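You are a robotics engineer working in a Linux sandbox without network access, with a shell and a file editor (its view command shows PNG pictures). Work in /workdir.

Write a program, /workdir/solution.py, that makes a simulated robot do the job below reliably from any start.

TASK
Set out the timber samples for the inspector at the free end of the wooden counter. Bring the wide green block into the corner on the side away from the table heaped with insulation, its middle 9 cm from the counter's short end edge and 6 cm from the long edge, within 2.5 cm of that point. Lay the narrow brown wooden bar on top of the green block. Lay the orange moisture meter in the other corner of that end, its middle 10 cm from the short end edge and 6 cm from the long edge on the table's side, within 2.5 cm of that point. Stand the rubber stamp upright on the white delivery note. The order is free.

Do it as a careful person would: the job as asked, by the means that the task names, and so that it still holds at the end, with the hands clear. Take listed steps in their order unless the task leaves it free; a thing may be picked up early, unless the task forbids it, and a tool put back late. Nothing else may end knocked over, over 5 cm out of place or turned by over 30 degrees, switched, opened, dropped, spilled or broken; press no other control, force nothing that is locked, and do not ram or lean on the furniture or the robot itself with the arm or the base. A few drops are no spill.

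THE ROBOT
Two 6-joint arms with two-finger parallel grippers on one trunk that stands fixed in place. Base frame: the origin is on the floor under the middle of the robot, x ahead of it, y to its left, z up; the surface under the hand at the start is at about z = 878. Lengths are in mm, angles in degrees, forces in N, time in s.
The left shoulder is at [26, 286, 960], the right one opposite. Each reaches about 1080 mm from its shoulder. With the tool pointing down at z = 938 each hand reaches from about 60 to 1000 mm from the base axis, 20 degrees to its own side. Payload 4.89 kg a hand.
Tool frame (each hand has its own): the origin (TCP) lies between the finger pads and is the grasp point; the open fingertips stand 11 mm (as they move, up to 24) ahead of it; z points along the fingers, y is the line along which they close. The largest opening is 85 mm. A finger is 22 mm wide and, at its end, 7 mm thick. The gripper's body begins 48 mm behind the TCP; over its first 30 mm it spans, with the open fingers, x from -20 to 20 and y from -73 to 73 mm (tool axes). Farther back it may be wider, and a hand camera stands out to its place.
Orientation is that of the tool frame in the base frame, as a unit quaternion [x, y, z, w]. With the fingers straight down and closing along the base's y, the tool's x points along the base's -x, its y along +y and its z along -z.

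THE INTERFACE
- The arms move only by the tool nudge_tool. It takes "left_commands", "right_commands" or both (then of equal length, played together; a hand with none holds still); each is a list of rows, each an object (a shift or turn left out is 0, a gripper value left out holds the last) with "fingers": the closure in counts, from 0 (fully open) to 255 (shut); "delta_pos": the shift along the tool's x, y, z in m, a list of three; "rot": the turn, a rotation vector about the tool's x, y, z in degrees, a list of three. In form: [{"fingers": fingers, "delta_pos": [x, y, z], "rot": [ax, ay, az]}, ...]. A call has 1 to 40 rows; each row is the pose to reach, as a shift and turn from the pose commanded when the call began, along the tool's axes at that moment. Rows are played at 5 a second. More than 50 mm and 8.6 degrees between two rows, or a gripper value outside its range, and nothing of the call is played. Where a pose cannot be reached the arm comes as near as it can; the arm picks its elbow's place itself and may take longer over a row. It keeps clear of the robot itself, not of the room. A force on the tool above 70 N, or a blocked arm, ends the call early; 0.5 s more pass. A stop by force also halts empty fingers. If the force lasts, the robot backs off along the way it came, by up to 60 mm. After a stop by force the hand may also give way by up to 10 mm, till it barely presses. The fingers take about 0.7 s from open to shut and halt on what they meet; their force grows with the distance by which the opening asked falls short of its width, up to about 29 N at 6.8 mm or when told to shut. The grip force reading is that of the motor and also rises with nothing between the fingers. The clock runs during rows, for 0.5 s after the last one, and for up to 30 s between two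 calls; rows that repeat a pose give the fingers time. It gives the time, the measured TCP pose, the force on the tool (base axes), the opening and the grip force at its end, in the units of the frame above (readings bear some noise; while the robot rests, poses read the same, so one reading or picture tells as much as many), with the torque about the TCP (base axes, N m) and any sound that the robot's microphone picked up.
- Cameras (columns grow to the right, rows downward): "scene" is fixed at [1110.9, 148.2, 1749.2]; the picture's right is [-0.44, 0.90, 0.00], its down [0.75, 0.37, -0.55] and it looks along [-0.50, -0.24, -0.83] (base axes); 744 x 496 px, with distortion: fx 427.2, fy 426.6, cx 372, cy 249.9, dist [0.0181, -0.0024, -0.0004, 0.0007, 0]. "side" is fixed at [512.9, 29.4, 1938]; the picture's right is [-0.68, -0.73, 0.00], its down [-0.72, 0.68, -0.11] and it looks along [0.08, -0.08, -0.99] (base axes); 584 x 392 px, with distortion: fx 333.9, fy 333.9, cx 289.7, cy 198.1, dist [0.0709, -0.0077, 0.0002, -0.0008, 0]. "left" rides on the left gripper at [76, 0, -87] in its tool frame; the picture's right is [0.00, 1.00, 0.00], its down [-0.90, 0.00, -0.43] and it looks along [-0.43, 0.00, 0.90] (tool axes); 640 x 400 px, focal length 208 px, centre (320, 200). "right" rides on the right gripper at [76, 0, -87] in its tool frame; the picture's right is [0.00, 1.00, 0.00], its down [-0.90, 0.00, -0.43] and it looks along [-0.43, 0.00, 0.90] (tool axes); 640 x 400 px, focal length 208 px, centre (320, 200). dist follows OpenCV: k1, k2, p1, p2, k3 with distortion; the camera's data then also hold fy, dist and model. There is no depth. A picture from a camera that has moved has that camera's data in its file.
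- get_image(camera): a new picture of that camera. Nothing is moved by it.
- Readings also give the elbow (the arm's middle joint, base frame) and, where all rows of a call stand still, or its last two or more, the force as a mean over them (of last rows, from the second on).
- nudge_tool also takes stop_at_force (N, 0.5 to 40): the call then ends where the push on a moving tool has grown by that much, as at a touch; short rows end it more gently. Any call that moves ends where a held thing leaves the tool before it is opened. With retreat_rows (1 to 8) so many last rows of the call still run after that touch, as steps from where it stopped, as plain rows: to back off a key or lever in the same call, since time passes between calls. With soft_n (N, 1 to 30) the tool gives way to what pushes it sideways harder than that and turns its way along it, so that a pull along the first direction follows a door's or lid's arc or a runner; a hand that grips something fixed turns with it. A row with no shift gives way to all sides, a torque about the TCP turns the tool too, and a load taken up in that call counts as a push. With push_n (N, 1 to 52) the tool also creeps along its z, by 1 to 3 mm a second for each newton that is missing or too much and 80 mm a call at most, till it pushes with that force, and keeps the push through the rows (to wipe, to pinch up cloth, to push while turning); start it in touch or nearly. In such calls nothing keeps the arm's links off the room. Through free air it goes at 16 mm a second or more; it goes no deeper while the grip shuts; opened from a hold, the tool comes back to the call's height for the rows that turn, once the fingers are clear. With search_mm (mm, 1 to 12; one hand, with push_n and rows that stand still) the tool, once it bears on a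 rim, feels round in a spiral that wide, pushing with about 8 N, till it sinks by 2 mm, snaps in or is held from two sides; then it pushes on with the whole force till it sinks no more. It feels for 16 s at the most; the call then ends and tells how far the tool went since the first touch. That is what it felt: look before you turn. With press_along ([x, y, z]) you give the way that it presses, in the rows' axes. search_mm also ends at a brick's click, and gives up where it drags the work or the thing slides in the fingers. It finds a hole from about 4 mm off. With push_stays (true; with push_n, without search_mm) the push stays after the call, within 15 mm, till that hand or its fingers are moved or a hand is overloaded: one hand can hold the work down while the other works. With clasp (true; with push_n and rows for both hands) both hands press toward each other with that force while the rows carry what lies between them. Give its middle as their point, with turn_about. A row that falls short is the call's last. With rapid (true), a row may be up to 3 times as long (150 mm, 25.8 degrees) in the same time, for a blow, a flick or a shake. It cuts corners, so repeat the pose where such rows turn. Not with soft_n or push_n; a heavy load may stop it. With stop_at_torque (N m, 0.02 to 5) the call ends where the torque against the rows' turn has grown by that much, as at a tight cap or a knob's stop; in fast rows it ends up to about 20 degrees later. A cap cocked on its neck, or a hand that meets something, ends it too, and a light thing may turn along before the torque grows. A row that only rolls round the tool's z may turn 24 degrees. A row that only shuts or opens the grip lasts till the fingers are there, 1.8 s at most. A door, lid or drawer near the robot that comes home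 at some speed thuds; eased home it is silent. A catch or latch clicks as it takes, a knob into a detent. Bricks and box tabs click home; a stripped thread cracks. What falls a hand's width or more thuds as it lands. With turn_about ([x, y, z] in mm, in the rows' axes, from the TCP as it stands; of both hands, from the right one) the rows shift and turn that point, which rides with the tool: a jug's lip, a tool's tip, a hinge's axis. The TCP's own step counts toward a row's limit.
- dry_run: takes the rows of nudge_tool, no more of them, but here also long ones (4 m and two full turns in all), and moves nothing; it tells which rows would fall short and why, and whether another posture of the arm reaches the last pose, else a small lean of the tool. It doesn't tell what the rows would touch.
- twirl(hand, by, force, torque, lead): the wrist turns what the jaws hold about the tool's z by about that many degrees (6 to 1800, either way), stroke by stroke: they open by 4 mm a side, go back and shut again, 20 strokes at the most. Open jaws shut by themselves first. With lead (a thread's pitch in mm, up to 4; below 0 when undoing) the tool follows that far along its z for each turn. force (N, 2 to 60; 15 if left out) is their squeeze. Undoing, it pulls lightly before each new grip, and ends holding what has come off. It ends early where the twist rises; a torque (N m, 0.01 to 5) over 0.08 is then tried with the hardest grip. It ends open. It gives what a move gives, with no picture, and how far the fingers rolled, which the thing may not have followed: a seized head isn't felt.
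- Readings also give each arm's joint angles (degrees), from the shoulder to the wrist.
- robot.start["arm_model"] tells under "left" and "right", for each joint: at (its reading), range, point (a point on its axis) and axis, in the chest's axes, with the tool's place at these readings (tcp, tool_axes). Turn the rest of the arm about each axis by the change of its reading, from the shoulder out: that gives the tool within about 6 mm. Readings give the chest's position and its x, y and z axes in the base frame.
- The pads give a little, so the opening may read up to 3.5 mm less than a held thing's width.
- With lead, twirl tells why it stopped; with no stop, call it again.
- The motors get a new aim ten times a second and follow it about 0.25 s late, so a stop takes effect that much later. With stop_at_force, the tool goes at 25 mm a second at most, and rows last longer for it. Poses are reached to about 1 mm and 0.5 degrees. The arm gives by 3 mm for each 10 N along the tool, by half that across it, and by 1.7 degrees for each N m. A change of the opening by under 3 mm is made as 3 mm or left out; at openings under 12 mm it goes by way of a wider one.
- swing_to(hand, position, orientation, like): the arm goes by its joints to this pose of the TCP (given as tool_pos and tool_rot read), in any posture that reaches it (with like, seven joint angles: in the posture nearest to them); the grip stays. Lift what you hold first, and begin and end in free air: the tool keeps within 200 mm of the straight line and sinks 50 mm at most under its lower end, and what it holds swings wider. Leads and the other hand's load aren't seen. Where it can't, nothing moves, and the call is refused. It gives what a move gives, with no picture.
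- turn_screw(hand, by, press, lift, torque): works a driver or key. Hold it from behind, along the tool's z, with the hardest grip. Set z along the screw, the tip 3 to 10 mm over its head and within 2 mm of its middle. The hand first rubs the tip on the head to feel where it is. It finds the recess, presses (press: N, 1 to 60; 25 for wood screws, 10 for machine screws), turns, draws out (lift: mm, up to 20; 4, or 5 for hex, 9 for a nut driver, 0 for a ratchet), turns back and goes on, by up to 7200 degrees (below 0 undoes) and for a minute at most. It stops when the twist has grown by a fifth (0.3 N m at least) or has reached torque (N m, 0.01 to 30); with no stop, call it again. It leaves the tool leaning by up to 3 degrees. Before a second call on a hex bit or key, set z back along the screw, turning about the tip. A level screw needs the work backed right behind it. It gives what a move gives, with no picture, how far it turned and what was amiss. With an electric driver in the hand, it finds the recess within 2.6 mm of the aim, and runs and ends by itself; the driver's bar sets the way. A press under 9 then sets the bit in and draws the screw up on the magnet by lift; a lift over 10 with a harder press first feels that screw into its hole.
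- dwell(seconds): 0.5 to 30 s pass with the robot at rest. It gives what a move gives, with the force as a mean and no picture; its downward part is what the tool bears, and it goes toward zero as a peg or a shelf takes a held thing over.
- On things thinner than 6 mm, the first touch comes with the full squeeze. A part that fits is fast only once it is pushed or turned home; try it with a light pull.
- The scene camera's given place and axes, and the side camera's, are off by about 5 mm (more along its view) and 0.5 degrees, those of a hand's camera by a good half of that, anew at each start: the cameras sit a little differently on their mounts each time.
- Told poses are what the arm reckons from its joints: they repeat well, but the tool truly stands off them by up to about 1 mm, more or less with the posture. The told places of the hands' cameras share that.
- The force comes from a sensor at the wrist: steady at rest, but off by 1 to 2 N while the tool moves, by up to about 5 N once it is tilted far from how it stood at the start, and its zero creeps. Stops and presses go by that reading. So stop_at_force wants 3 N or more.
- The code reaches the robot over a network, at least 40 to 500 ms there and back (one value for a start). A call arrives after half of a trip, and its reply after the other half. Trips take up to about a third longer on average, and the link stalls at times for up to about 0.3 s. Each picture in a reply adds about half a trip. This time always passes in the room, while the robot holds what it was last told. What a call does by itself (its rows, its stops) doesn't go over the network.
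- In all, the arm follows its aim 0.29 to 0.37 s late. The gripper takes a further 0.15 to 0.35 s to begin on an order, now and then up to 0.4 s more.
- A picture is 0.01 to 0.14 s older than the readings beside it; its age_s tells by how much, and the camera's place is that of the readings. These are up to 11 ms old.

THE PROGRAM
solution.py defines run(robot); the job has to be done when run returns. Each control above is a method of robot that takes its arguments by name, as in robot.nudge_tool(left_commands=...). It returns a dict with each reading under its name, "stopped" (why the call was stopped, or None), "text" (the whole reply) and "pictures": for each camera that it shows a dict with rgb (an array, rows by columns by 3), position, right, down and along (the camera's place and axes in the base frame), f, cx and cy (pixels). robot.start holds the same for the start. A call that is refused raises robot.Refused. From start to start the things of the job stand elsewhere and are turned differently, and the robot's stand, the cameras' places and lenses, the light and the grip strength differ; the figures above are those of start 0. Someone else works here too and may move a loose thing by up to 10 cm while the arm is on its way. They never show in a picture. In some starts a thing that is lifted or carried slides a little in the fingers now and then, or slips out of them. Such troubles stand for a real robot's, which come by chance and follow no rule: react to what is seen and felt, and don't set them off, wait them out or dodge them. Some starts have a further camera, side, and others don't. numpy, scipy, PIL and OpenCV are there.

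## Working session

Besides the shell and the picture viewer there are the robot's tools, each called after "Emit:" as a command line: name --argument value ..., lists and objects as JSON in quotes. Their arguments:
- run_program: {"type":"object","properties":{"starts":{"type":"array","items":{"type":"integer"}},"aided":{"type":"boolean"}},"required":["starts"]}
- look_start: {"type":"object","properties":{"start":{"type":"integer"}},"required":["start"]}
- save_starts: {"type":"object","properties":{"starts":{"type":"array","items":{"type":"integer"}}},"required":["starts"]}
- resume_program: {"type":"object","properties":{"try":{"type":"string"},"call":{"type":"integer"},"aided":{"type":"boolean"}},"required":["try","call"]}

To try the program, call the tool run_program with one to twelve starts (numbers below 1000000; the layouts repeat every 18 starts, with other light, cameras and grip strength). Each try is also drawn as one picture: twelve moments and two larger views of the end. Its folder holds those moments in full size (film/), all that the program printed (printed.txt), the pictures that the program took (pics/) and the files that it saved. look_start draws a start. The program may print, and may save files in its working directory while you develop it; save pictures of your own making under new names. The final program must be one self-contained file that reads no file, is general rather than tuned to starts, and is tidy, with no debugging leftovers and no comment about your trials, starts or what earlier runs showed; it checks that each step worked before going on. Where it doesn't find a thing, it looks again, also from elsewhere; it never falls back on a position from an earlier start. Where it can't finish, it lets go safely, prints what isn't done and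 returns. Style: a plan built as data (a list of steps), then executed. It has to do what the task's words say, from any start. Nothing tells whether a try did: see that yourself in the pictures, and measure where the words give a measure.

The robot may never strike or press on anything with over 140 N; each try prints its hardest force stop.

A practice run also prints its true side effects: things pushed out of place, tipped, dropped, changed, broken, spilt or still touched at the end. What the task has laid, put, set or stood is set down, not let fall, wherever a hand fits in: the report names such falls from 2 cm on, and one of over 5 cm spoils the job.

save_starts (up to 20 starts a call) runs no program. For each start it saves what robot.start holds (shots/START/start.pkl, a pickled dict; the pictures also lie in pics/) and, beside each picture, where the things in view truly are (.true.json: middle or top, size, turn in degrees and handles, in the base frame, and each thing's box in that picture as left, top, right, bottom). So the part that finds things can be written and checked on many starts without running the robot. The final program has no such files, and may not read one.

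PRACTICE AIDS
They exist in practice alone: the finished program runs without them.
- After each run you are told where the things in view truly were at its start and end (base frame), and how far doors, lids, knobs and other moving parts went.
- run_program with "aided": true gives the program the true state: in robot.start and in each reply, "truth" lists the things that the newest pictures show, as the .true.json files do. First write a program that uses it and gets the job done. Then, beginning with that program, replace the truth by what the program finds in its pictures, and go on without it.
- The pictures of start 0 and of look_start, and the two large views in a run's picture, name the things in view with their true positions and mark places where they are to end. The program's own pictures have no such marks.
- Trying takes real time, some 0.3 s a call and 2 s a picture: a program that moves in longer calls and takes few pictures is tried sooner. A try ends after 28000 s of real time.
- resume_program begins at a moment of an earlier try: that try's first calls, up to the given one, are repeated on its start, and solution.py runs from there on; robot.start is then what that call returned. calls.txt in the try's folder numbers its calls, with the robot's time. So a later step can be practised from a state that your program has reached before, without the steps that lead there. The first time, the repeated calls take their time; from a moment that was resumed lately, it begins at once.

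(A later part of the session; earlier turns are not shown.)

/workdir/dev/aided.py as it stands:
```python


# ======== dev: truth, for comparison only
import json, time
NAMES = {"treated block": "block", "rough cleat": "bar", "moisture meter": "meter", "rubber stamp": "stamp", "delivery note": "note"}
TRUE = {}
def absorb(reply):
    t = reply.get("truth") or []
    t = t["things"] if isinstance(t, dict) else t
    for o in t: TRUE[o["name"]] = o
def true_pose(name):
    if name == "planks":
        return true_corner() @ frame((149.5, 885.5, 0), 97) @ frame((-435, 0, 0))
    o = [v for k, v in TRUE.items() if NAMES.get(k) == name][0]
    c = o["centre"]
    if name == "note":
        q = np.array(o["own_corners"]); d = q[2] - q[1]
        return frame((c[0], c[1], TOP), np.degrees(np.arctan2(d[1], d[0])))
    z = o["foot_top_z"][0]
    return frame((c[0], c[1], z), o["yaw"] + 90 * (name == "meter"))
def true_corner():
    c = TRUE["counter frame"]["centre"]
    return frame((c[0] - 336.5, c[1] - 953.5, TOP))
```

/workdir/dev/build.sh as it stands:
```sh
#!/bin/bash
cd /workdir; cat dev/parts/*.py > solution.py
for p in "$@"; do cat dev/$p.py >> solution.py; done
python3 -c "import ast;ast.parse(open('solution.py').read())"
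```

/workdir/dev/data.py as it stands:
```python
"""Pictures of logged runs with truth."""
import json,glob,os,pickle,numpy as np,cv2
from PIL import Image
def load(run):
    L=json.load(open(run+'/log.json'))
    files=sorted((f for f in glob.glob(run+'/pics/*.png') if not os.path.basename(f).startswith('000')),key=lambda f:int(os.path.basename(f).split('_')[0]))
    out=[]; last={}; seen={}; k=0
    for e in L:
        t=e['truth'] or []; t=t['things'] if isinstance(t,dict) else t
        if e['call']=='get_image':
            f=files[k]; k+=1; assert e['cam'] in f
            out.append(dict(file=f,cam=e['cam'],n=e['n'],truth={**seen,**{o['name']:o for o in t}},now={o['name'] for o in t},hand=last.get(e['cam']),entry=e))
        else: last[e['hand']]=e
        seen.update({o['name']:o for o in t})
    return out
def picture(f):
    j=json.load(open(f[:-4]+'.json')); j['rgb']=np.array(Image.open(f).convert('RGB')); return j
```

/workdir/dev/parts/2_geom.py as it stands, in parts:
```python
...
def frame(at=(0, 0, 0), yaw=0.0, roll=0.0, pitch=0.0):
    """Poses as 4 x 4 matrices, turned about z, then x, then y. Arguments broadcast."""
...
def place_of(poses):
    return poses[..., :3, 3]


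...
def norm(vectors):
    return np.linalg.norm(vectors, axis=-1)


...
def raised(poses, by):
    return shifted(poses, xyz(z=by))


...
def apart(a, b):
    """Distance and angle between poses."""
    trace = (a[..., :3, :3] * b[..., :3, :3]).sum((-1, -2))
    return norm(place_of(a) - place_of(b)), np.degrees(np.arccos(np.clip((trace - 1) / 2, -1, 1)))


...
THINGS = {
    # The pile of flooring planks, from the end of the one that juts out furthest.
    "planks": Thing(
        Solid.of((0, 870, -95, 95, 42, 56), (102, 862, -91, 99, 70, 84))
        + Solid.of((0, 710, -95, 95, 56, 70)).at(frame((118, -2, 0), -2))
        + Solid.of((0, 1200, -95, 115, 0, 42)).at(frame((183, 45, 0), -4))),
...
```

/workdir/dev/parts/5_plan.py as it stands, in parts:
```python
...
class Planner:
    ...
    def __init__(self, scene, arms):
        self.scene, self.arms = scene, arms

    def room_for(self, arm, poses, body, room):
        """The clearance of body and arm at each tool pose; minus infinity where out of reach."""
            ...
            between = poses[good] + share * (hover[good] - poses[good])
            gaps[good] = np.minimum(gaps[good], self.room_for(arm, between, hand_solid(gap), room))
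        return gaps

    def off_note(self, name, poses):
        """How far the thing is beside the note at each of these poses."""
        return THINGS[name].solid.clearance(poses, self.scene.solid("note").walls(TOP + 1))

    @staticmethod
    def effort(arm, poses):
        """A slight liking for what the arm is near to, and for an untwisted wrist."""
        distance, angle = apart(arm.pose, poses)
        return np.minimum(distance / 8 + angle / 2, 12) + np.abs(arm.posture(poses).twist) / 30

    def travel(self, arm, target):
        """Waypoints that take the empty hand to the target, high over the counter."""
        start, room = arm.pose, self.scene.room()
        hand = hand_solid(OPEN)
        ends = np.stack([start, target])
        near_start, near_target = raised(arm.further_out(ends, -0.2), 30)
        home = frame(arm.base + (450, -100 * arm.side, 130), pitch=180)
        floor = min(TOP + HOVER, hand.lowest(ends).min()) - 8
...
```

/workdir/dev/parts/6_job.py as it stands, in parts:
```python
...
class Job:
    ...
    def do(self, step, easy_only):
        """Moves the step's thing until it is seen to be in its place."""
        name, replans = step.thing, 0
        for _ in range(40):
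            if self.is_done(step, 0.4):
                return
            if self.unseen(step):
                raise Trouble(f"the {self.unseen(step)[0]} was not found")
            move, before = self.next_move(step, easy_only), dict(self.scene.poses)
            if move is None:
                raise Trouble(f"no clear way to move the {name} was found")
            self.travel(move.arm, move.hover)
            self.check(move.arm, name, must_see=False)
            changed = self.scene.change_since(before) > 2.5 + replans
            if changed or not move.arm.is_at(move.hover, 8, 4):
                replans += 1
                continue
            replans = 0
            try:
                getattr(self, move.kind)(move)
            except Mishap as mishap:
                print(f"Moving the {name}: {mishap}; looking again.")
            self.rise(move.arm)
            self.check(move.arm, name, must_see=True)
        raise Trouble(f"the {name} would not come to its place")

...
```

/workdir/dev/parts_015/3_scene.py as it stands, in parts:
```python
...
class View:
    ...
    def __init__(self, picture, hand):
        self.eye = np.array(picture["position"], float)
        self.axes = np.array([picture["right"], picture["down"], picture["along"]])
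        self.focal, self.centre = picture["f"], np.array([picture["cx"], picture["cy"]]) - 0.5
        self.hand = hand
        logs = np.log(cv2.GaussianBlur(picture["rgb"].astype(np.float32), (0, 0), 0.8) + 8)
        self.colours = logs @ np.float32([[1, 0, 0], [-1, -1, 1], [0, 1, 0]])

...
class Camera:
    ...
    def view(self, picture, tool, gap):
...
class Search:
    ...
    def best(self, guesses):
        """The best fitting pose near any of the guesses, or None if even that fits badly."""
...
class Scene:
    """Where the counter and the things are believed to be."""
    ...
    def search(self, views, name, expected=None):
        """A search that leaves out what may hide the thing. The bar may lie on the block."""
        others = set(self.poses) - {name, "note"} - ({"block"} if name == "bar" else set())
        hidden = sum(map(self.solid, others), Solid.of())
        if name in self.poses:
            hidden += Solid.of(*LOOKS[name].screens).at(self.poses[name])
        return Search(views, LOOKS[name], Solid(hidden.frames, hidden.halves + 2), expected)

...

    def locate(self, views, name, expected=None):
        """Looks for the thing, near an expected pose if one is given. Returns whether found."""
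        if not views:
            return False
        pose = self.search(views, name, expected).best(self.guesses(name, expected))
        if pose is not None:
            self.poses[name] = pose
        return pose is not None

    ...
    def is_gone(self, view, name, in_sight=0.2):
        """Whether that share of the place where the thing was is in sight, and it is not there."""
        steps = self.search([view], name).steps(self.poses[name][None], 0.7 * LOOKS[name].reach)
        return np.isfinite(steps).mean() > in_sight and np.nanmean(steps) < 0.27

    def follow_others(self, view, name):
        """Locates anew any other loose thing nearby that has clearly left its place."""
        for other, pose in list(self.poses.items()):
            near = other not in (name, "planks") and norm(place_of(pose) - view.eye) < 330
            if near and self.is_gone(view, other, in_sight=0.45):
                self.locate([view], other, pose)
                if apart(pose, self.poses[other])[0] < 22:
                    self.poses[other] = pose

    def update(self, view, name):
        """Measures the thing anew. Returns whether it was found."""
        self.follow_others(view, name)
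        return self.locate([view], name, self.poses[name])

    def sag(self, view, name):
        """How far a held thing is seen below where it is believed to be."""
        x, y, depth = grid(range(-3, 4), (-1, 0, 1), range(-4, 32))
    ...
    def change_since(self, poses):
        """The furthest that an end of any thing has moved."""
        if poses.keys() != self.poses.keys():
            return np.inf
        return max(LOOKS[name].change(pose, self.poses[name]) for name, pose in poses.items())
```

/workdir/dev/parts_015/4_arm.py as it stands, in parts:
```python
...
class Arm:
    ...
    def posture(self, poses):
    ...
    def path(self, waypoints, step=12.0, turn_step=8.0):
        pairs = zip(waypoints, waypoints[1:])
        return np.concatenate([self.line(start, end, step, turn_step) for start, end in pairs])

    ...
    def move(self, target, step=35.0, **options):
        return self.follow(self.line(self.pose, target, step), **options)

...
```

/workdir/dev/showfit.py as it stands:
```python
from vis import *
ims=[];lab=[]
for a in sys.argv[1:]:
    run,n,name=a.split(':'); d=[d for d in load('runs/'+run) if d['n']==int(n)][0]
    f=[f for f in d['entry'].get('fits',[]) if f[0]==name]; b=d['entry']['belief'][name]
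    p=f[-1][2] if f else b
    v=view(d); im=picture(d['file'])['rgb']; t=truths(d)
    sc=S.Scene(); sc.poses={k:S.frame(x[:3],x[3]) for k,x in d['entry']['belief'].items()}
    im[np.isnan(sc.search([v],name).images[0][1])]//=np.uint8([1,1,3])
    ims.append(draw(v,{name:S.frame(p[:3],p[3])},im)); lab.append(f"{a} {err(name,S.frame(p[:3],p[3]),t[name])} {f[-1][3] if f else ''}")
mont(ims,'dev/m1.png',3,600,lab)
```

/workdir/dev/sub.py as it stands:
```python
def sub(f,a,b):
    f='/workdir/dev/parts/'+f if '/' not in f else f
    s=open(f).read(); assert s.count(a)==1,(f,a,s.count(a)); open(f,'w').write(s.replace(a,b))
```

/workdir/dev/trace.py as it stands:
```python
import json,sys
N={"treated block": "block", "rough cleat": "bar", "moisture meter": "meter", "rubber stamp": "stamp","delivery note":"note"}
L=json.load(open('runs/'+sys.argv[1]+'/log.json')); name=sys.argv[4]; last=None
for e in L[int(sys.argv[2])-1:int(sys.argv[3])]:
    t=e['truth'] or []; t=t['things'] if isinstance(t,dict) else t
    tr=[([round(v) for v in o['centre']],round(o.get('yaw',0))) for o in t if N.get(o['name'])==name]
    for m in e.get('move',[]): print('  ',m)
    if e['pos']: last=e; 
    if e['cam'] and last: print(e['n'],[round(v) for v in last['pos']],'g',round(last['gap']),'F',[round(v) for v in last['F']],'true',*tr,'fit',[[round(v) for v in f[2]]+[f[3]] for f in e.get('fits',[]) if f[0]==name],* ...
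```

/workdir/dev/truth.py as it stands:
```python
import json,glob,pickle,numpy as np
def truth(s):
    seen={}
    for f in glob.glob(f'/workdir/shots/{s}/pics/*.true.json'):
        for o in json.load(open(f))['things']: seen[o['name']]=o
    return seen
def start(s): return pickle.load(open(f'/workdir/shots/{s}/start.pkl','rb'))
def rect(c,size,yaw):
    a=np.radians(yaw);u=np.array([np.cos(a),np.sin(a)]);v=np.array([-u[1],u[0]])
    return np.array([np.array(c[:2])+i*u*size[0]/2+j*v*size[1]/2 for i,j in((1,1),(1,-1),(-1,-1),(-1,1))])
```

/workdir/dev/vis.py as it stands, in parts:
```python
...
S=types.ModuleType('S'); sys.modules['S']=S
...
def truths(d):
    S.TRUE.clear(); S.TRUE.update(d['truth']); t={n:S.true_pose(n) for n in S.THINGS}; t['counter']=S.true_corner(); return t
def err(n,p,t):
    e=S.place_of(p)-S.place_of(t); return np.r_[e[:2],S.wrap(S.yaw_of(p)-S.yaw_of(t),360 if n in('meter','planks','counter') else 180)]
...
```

```bash
cd /workdir && python3 dev/trace.py 016_start109 112 152 meter | cut -c1-150 | head -24;  python3 dev/trace.py 016_start109 112 152 bar | cut -c1-150 | grep 'fit \[\[' ; python3 dev/trace.py 016_start107 90 122 block | cut -c1-150
```

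```text
114 [472, -312, 995] g 84 F [0, 0, 0] true ([811, 114, 892], 0) fit [] 
   carry meter right gap 85.0 from [810, 112, 904] yaw 90 tilt 22 roll 0 n=25 zmax 919 -> [963, -301, 878] yaw 75 (1.5s)
116 [809, 78, 992] g 84 F [1, 1, -1] true ([811, 114, 892], 0) fit [[811, 114, 878, 90, 0.53]] 
118 [809, 89, 963] g 84 F [2, 1, -1] true ([811, 114, 892], 0) fit [[811, 118, 878, 90, 0.53]] 
120 [810, 100, 933] g 84 F [2, 1, -1] true ([811, 114, 892], 0) fit [[810, 114, 878, 90, 0.46]] 
122 [809, 111, 904] g 84 F [2, 1, -1] true ([811, 114, 892], 0) fit [[811, 113, 878, 90, 0.41]] 
124 [810, 111, 904] g 56 F [2, 1, -1] true ([810, 115, 892], 0) fit [[810, 113, 878, 90, 0.38]] 
126 [810, 112, 919] g 56 F [1, 1, -3] true ([810, 115, 906], 0) fit [] 0 
128 [839, 85, 920] g 57 F [0, 2, 0] true ([839, 94, 892], 1) fit [] 16 
132 [839, 55, 993] g 85 F [1, 1, -2] true ([839, 94, 892], 1) fit [[838, 93, 878, 91, 0.53]] 
   carry meter right gap 85.0 from [839, 90, 904] yaw 91 tilt 22 roll 0 n=23 zmax 919 -> [963, -301, 878] yaw 75 (1.2s)
134 [839, 54, 992] g 85 F [1, 1, -1] true ([839, 94, 892], 1) fit [[838, 93, 878, 91, 0.53]] 
136 [839, 66, 963] g 85 F [1, 1, -1] true ([839, 94, 892], 1) fit [[838, 94, 878, 92, 0.51]] 
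138 [840, 49, 1004] g 85 F [1, 1, -1] true ([839, 94, 892], 1) fit [[838, 93, 878, 92, 0.54]] 
   carry meter right gap 85.0 from [838, 90, 904] yaw 91 tilt 22 roll 0 n=23 zmax 919 -> [963, -301, 878] yaw 75 (1.5s)
140 [840, 54, 992] g 85 F [1, 0, -1] true ([839, 94, 892], 1) fit [[838, 94, 878, 91, 0.54]] 
142 [839, 66, 963] g 85 F [1, 1, -1] true ([839, 94, 892], 1) fit [[838, 97, 878, 92, 0.53]] 
144 [839, 78, 933] g 85 F [1, 1, 0] true ([839, 94, 892], 1) fit [[838, 94, 878, 92, 0.44]] 
146 [839, 90, 904] g 85 F [1, 1, -1] true ([839, 94, 892], 1) fit [[838, 93, 878, 92, 0.42]] 
148 [838, 90, 904] g 56 F [1, 1, -1] true ([839, 94, 892], 1) fit [[838, 93, 878, 91, 0.38]] 
150 [839, 90, 919] g 56 F [1, 1, -3] true ([839, 94, 907], 1) fit [] 1 
152 [866, 58, 919] g 56 F [1, 1, -3] true ([866, 62, 907], -5) fit [] 0 
116 [809, 78, 992] g 84 F [1, 1, -1] true ([649, 150, 897], -42) fit [[648, 147, 878, 139, 0.24]] 
118 [809, 89, 963] g 84 F [2, 1, -1] true ([649, 150, 897], -42) fit [[675, 124, 878, 136, 0.28]] 
132 [839, 55, 993] g 85 F [1, 1, -2] true ([649, 150, 897], -42) fit [[676, 123, 878, 137, 0.25]] 
134 [839, 54, 992] g 85 F [1, 1, -1] true ([649, 150, 897], -42) fit [[677, 122, 878, 136, 0.28]] 
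136 [839, 66, 963] g 85 F [1, 1, -1] true ([649, 150, 897], -42) fit [[681, 118, 878, 136, 0.3]] 
144 [839, 78, 933] g 85 F [1, 1, 0] true ([649, 150, 897], -42) fit [[688, 111, 878, 136, 0.27]] 
150 [839, 90, 919] g 56 F [1, 1, -3] true ([649, 150, 897], -42) fit [[695, 106, 878, 139, 0.3]] 1 
   push block right gap 57.0 from [359, 199, 906] yaw 90 tilt 0 roll 0 n=4 zmax 906 -> [359, -111, 878] yaw 90 (1.9s)
93 [358, 198, 996] g 85 F [0, 0, 0] true ([360, 88, 897], -86) fit [[360, 88, 878, 94, 0.46]] 
96 [359, 198, 966] g 57 F [0, 0, 0] true ([365, 80, 897], -86) fit [[361, 86, 878, 93, 0.45]] 
98 [359, 198, 937] g 57 F [0, 0, 0] true ([408, 4, 897], -87) fit [[407, 3, 878, 94, 0.27]] 
101 [359, 198, 998] g 85 F [0, 0, 0] true ([408, 4, 897], -87) fit [[406, 4, 878, 91, 0.33]] 
103 [405, 115, 998] g 85 F [0, 1, 0] true ([408, 4, 897], -87) fit [[408, 4, 878, 93, 0.47]] 
   push block right gap 57.0 from [408, 115, 906] yaw 90 tilt 0 roll 0 n=3 zmax 906 -> [408, -111, 878] yaw 90 (2.0s)
105 [409, 115, 997] g 85 F [0, 1, 0] true ([408, 4, 897], -87) fit [[409, 5, 878, 94, 0.47]] 
108 [408, 115, 968] g 57 F [0, 0, 0] true ([408, 4, 897], -87) fit [[409, 4, 878, 94, 0.45]] 
110 [409, 115, 936] g 57 F [0, 0, 0] true ([408, 4, 897], -87) fit [[409, 4, 878, 94, 0.45]] 
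112 [408, 114, 906] g 57 F [0, 1, 1] true ([408, 4, 897], -87) fit [[409, 4, 878, 95, 0.41]] 
114 [407, 22, 906] g 57 F [0, 1, 0] true ([405, -69, 897], -90) fit [[407, -69, 878, 90, 0.4]] 
116 [408, -20, 906] g 57 F [0, 2, 0] true ([405, -110, 897], -90) fit [[406, -110, 878, 90, 0.41]] 
120 [408, -12, 998] g 85 F [0, 0, 0] true ([405, -110, 897], -90) fit [[406, -111, 878, 90, 0.48]] 
   push block right gap 70 from [481, -111, 903] yaw -0 tilt 0 roll 0 n=2 zmax 903 -> [358, -111, 878] yaw 90 (1.4s)
122 [482, -111, 995] g 85 F [0, 1, 0] true ([405, -110, 897], -90) fit [[405, -111, 878, 90, 0.54]] 
```

```bash
cd /workdir && dev/py dev/showfit.py 016_start107:197:meter 016_start107:199:meter 016_start107:269:meter 016_start109:116:bar 016_start109:136:bar 016_start109:150:bar
```

```text
(no output)
```

View /workdir/dev/m1.png

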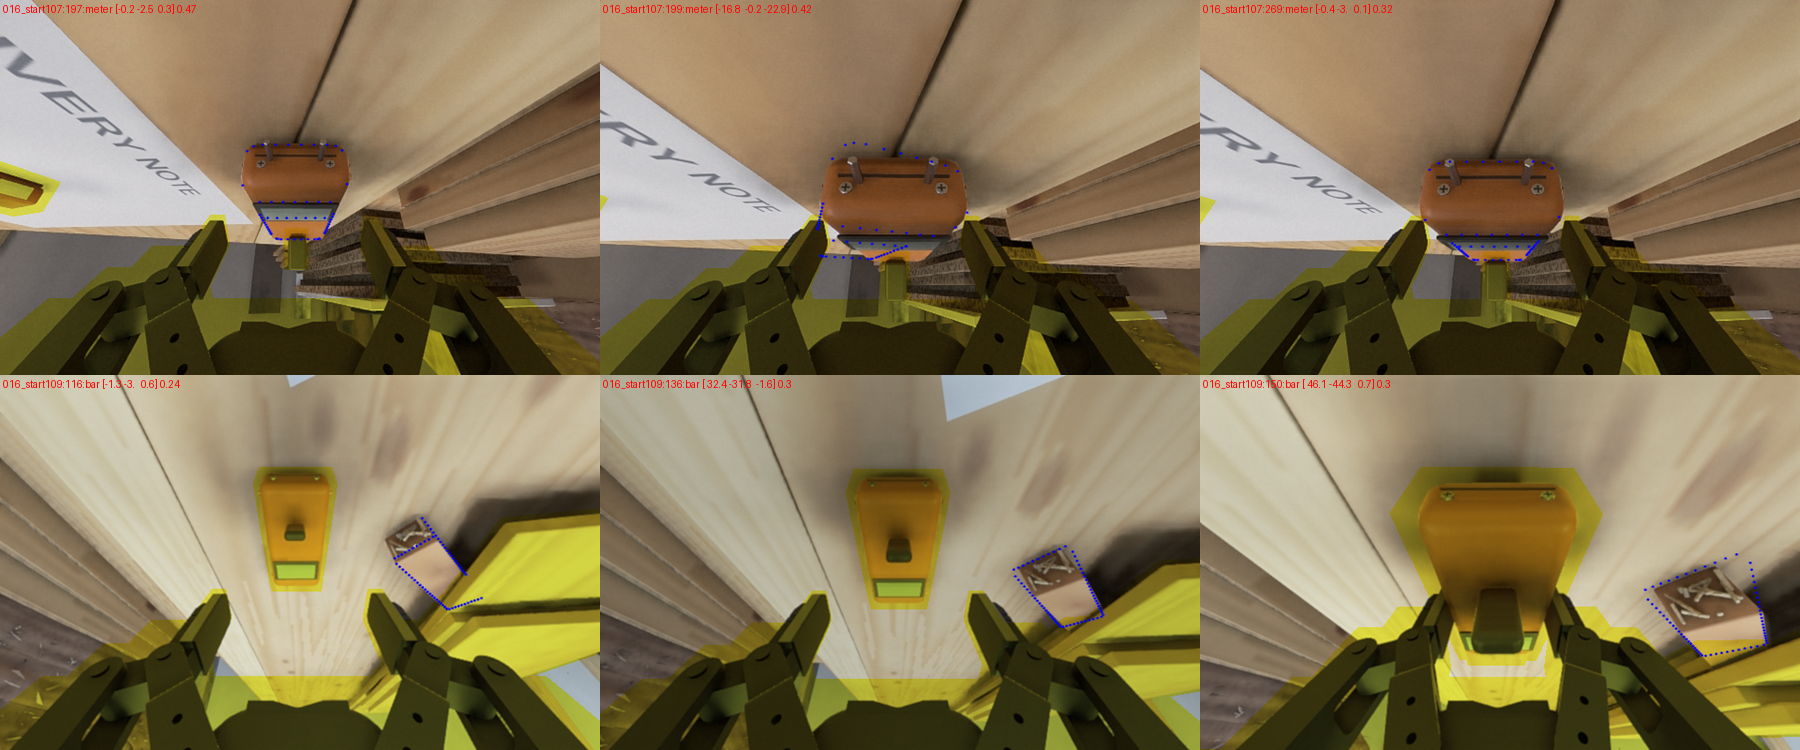

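```bash
cd /workdir && cat dev/log.py | head -60; cat dev/t_track.py
```

```text
# ======== dev: logging
import json, time
def _fmt(p):
    z = p[:3, 2]
    return f"{place_of(p).round().astype(int).tolist()} yaw {wrap(yaw_of(p) + 180):.0f} tilt {np.degrees(np.arccos(min(1, -z[2]))):.0f} roll {np.degrees(np.arcsin(p[2, 1])):.0f}"
_next = Job.next_move
def _next_move(self, step, easy):
    t = time.process_time(); m = _next(self, step, easy)
    if m: m.note = (f"{m.kind} {m.thing} {m.arm.name} gap {m.gap} from {_fmt(m.path[0])} n={len(m.path)} zmax {max(p[2,3] for p in m.path):.0f} -> {place_of(m.result).round().astype(int).tolist()} yaw {yaw_of(m.result):.0f} ({time.process_time() - t:.1f}s)")
    return m
Job.next_move = _next_move
def _wrapkind(kind):
    f = getattr(Job, kind)
    def g(self, move):
        _note("move", move.note); print(f"#{self.robot.n} {move.kind} {move.thing} {move.arm.name[0]}"); return f(self, move)
    setattr(Job, kind, g)
for _k in ("carry", "push", "drag"): _wrapkind(_k)
class Spy:
    def __init__(self, robot):
        self.r, self.start, self.Refused, self.n, self.log = robot, robot.start, robot.Refused, 0, []
    def __getattr__(self, k):
        f = getattr(self.r, k)
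        def g(**kw):
            r = f(**kw); self.n += 1
            h = "left" if "left_commands" in kw or kw.get("camera") == "left" else "right"
            e = {"n": self.n, "call": k, "hand": h, "cam": kw.get("camera"), "opt": {a: b for a, b in kw.items() if "commands" not in a}}
            e.update({a: r.get(b) for a, b in (("t", "time_s"), ("stopped", "stopped"), ("pos", h + "_tool_pos"), ("rot", h + "_tool_rot"), ("gap", h + "_finger_gap"), ("F", h + "_contact_force"), ("M", h + "_moment"), ("q", h + "_joint angles"), ("truth", "truth"))})
            e["sound"] = [l for l in r["text"].split("\n") if "sound" in l or "heard" in l]
            if e["sound"]: print("   SOUND", self.n, e["sound"])
            if e["stopped"] and "as was asked" not in e["stopped"]: print("   STOP", self.n, e["stopped"][:110])
            e["belief"] = {n: [*place_of(p).round(1), round(yaw_of(p), 1)] for n, p in JOB[0].scene.poses.items()} if JOB else {}
            self.log.append(e)
            SPY[:] = [self]
            return r
        return g
_run = run
def run(robot):
    spy = Spy(robot)
    try: _run(spy)
    finally: json.dump(spy.log, open("log.json", "w"), default=lambda o: np.asarray(o).tolist())

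JOB, SPY = [], []
_init = Job.__init__
def _init2(self, robot): _init(self, robot); JOB[:] = [self]
Job.__init__ = _init2
def _note(key, value):
    if SPY: SPY[0].log[-1].setdefault(key, []).append(value)
_sag = Scene.sag
def _sag2(self, view, name):
    s = _sag(self, view, name); _note("sag", [name, int(s), self.poses[name].tolist()]); return s
Scene.sag = _sag2
_quality = Search.quality
def _quality2(self, p):
    q = _quality(self, p); n = [k for k in LOOKS if LOOKS[k] is self.look][0]
    _note("fits", [n, len(self.images), [*place_of(p).round(1), round(yaw_of(p), 1)], round(float(q), 2)])
    if q < self.look.certain and len(self.images) > 1: print("   WEAK", SPY[0].n, n, round(float(q), 2))
    return q
Search.quality = _quality2
from vis import *
import pickle
from multiprocessing import Pool
def one(run):
  out=[]; rng=np.random.default_rng(0)
  for d in load(run):
    if d['hand']['pos'][2]>1060: continue
    t=truths(d); n=min(('stamp','bar','meter','block'),key=lambda n:np.linalg.norm(S.place_of(t[n])[:2]-d['hand']['pos'][:2])-(n=='block')*20-(n=='bar')*21*(t['bar'][2,3]>900))
    if not any(S.NAMES.get(k)==n for k in d['now']): continue
    v=view(d); t0=time.process_time(); sc=S.Scene(); sc.corner=t['counter']; sc.poses={k:t[k] for k in S.THINGS}
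    ex=sc.resting(n,t[n]@S.frame(S.xyz(*rng.uniform(-3,3,2))))
    if abs(ex[2,3]-t[n][2,3])>3: continue
    s=sc.search([v],n,ex); g=sc.guesses(n,ex); p,q=s.best(g); dt=time.process_time()-t0
    s.images=[(v,v.tint(s.look.tint,hidden(t,n)+sc.solid(n)))]; pf,qf=s.best(g)
    out.append(dict(file=d['file'],n=n,e=err(n,p,t[n]),q=q,qf=qf,pf=pf,dt=dt,p=p,t=t[n],gap=d['hand']['gap'],d=d))
  return out
if __name__=='__main__':
  R=sum(Pool(2).map(one,sorted(sum((glob.glob(a) for a in sys.argv[1:]),[]))),[])
  pickle.dump(R,open('/tmp/track.pkl','wb'))
  for n in('stamp','bar','meter','block'):
    r=[a for a in R if a['n']==n]; e=np.array([a['e'] for a in r])
    print(n,len(r),'err',np.percentile(S.norm(e[:,:2]),[50,90,99,100]),'yaw',np.percentile(abs(e[:,2]),[50,90,100]),'q',np.percentile([a['q'] for a in r],[0,2,10,50]),'false',np.percentile([a['qf'] for a in r],[50,90,98,100]),'t',np.mean([a['dt'] for a in r]).round(2))
  bad=sorted(R,key=lambda a:-S.norm(a['e'][:2]))[:3]+sorted(R,key=lambda a:a['q'])[:3]; fa=sorted(R,key=lambda a:-a['qf'])[:3]
  mont([draw(view(a['d']),{a['n']:a['p']}) for a in bad]+[draw(view(a['d']),{a['n']:a['pf']}) for a in fa],'dev/m1.png',3,560,[f"{a['file'][5:]} {a['e']} q {a['q']:.2f} {a['qf']:.2f}" for a in bad+fa])
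```

```bash
cd /workdir && cat > dev/t_elev.py <<'E'
from vis import *
rows=[]
for run in sorted(glob.glob('runs/01[0134689]_*')):
    try: D=load(run)
    except Exception as e: continue
    for d in D:
        fits=[f for f in d['entry'].get('fits',[]) if f[1]==1 and f[0] in('meter','bar','block','stamp')]
        if not fits: continue
        t=truths(d); eye=np.array(json.load(open(d['file'].replace('.png','.json')))['position'])
        for f in fits:
            n=f[0]
            if not any(S.NAMES.get(k)==n for k in d['now']): continue
            p=S.frame(f[2][:3],f[2][3]); rel=eye-S.place_of(t[n])-(0,0,S.THINGS[n].height)
            e=err(n,p,t[n]); rows.append((n,rel[2]/S.norm(rel[:2]),np.hypot(S.norm(e[:2]),abs(e[2])*1.25*(n!='stamp')),f[3],run[5:],d['n']))
for n in('meter','bar','block','stamp'):
    for lo,hi in((-1,.25),(.25,.35),(.35,.5),(.5,.7),(.7,1),(1,99)):
        r=[a for a in rows if a[0]==n and lo<=a[1]<hi]; ok=[a for a in r if a[3]>.29]
        if r: print(n,lo,hi,len(r),'found',len(ok),'err',np.percentile([a[2] for a in ok] or [0],[50,90]),'wrong',[(a[4],a[5],round(a[2]),a[3]) for a in ok if a[2]>11][:5],sum(a[2]>11 for a in ok))
E
dev/py dev/t_elev.py
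```

```text
meter -1 0.25 26 found 26 err [ 3.12 33.64] wrong [('016_start107', 187, 37, 0.34), ('016_start107', 199, 33, 0.42), ('016_start107', 211, 35, 0.4), ('016_start107', 223, 30, 0.41), ('016_start107', 235, 32, 0.4)] 7
meter 0.25 0.35 39 found 39 err [1.66 2.85] wrong [] 0
meter 0.35 0.5 84 found 80 err [2.11 5.74] wrong [('011_start13', 268, 232, 0.43), ('011_start13', 297, 232, 0.36)] 2
meter 0.5 0.7 89 found 89 err [1.41 2.1 ] wrong [] 0
meter 0.7 1 117 found 117 err [1.03 1.94] wrong [] 0
meter 1 99 117 found 117 err [1.19 2.25] wrong [('013_start4', 188, 12, 0.35)] 1
bar -1 0.25 1 found 1 err [63.94 63.94] wrong [('016_start109', 150, 64, 0.3)] 1
bar 0.25 0.35 1 found 0 err [0. 0.] wrong [] 0
bar 0.35 0.5 4 found 1 err [45.44 45.44] wrong [('016_start109', 136, 45, 0.3)] 1
bar 0.5 0.7 1 found 0 err [0. 0.] wrong [] 0
bar 0.7 1 2 found 2 err [2.67 2.95] wrong [] 0
bar 1 99 257 found 248 err [1.01 1.91] wrong [] 0
block 0.35 0.5 1 found 0 err [0. 0.] wrong [] 0
block 0.5 0.7 2 found 0 err [0. 0.] wrong [] 0
block 0.7 1 2 found 1 err [0.81 0.81] wrong [] 0
block 1 99 450 found 450 err [1.12 1.98] wrong [] 0
stamp 1 99 145 found 143 err [0.82 1.56] wrong [] 0
```

```bash
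cd /workdir && cat > /tmp/e.py <<'E'
import sys; sys.path.insert(0,'/workdir/dev')
from sub import sub
P='3_scene.py'
sub(P,'''    def locate(self, views, name, expected=None):
        """Looks for the thing, near an expected pose if one is given. Returns whether found."""
        if not views:
            return False
        pose = self.search(views, name, expected).best(self.guesses(name, expected))
''','''    def steepness(self, view, name):
        """The slope of the line of sight to the thing's top."""
        sight = view.eye - place_of(raised(self.poses[name], THINGS[name].height))
        return sight[2] / norm(sight[:2])

    def locate(self, views, name, expected=None, only_there=False):
        """Looks for the thing, near an expected pose if one is given. Returns whether found."""
        if not views:
            return False
        guesses = expected[None] if only_there else self.guesses(name, expected)
        pose = self.search(views, name, expected).best(guesses)
''')
sub(P,'''            if near and self.is_gone(view, other, in_sight=0.45):
''','''            if near and self.steepness(view, other) > 0.6 and self.is_gone(view, other, 0.45):
''')
sub(P,'''        """Measures the thing anew. Returns whether it was found."""
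        self.follow_others(view, name)
        return self.locate([view], name, self.poses[name])
''','''        """Measures the thing anew. Returns whether it was found."""
        self.follow_others(view, name)
        # A grazing view can confirm a pose, but is easily misread in a search.
        grazing = self.steepness(view, name) < 0.3
        return self.locate([view], name, self.poses[name], only_there=grazing)
''')
P='5_plan.py'
sub(P,'''        self.scene, self.arms = scene, arms
''','''        self.scene, self.arms = scene, arms
        self.failures = []   # tool poses from which a move was broken off
''')
sub(P,'''    @staticmethod
    def effort(arm, poses):
        """A slight liking for what the arm is near to, and for an untwisted wrist."""
        distance, angle = apart(arm.pose, poses)
        return np.minimum(distance / 8 + angle / 2, 12) + np.abs(arm.posture(poses).twist) / 30
''','''    def effort(self, arm, poses):
        """A liking for what the arm is near to, for an untwisted wrist, and for what is untried."""
        distance, angle = apart(arm.pose, poses)
        costs = np.minimum(distance / 8 + angle / 2, 12) + np.abs(arm.posture(poses).twist) / 30
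        for failure in self.failures:
            distance, angle = apart(failure, poses)
            costs += 12 * ((distance < 8) & (angle < 6))
        return costs
''')
sub('6_job.py','''                print(f"Moving the {name}: {mishap}; looking again.")
''','''                print(f"Moving the {name}: {mishap}; looking again.")
                self.planner.failures.append(move.path[0])
''')
E
python3 /tmp/e.py; cat > /tmp/t.py <<'E'
from vis import *
res=[]
for run in sorted(glob.glob('runs/01[0346]_*')):
    for d in load(run):
        f=[f for f in d['entry'].get('fits',[]) if f[1]==1 and f[0]=='meter']
        if not f or d['hand']['pos'][2]>960: continue
        t=truths(d); v=view(d); sc=S.Scene(); sc.corner=t['counter']; sc.poses={k:t[k] for k in S.THINGS}
        if abs(t['meter'][2,3]-S.TOP)>1 or sc.steepness(v,'meter')>=.3: continue
        out=[]
        for dx,dy in((1.5,1.5),(-2,-1),(50,0),(-50,0),(0,50),(35,-35)):
            sc.poses['meter']=t['meter']@S.frame((dx,dy,0)); b=dict(sc.poses)
            ok=sc.update(v,'meter'); lost=not ok and sc.is_gone(v,'meter')
            out.append('lost' if lost else f"{'ok' if ok else '??'}{sc.change_since(b):.0f}")
        print(run[5:],d['n'],round(d['hand']['gap']),*out)
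E
dev/py /tmp/t.py | awk '{printf "%s | ", $0; if (NR%2==0) print ""}'
```

```text
013_start4 251 85 ok6 ok2 ok54 ok32 lost ok52 | 013_start4 253 85 ok4 ok1 lost lost lost lost | 
013_start4 255 85 ok2 ok2 ok1 ok4 lost lost | 013_start4 257 56 ok3 ok1 ??0 ok8 ok32 lost | 
013_start5 181 85 ok3 ok1 ok51 ok32 lost ok50 | 013_start5 183 85 ok4 ok7 lost lost lost lost | 
013_start5 185 58 ok6 ok2 lost lost lost lost | 013_start6 191 85 ok3 ok4 lost lost lost ok44 | 
013_start6 193 57 ok2 ok3 ok47 lost lost ok45 | 013_start6 223 85 ok2 ok2 ok49 lost lost ok49 | 
013_start6 225 57 ok2 ok2 ok47 lost lost ok48 | 014_start22 212 85 ok7 ok4 lost lost lost lost | 
014_start22 214 56 ok6 ok3 lost lost lost lost | 014_start4 232 85 ok4 ok1 ok36 ok29 lost lost | 
014_start4 234 85 ok4 ok5 ok4 ??0 lost lost | 014_start4 236 57 ok1 ok3 lost ??0 lost lost | 
014_start41 196 85 ok2 ok4 ok53 ok34 lost ok52 | 014_start41 198 85 ok3 ok3 lost lost lost lost | 
014_start41 200 85 ok2 ok3 ok9 ok10 lost lost | 014_start41 202 56 ok3 ok2 ??0 ok6 lost lost | 
014_start42 189 84 ok3 ok2 lost lost lost lost | 014_start42 191 57 ok2 ok2 ok48 lost lost ok43 | 
016_start104 201 85 ok3 ok2 ok49 lost lost lost | 016_start104 203 56 ok3 ok2 ok51 lost lost ok50 | 
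016_start107 187 85 ??0 lost ok30 lost lost lost | 016_start107 199 85 ok5 ??0 lost lost ok34 lost | 
016_start107 211 85 ok6 ok9 lost lost lost lost | 016_start107 223 85 ??0 ok10 ok34 lost lost lost | 
016_start107 235 85 ok5 ??0 ok32 lost lost lost | 016_start107 247 85 ??0 ??0 lost lost lost lost | 
016_start107 258 85 ??0 ok4 lost lost lost lost | 016_start107 269 85 ??0 ok3 lost lost lost lost | 
016_start107 271 56 ok6 ok2 lost lost ok28 lost | 
```

```bash
cd /workdir && dev/build.sh && awk 'length>100' solution.py; DETAIL=1 dev/py dev/fake.py 0 | grep -c OK
```

```text
18
```

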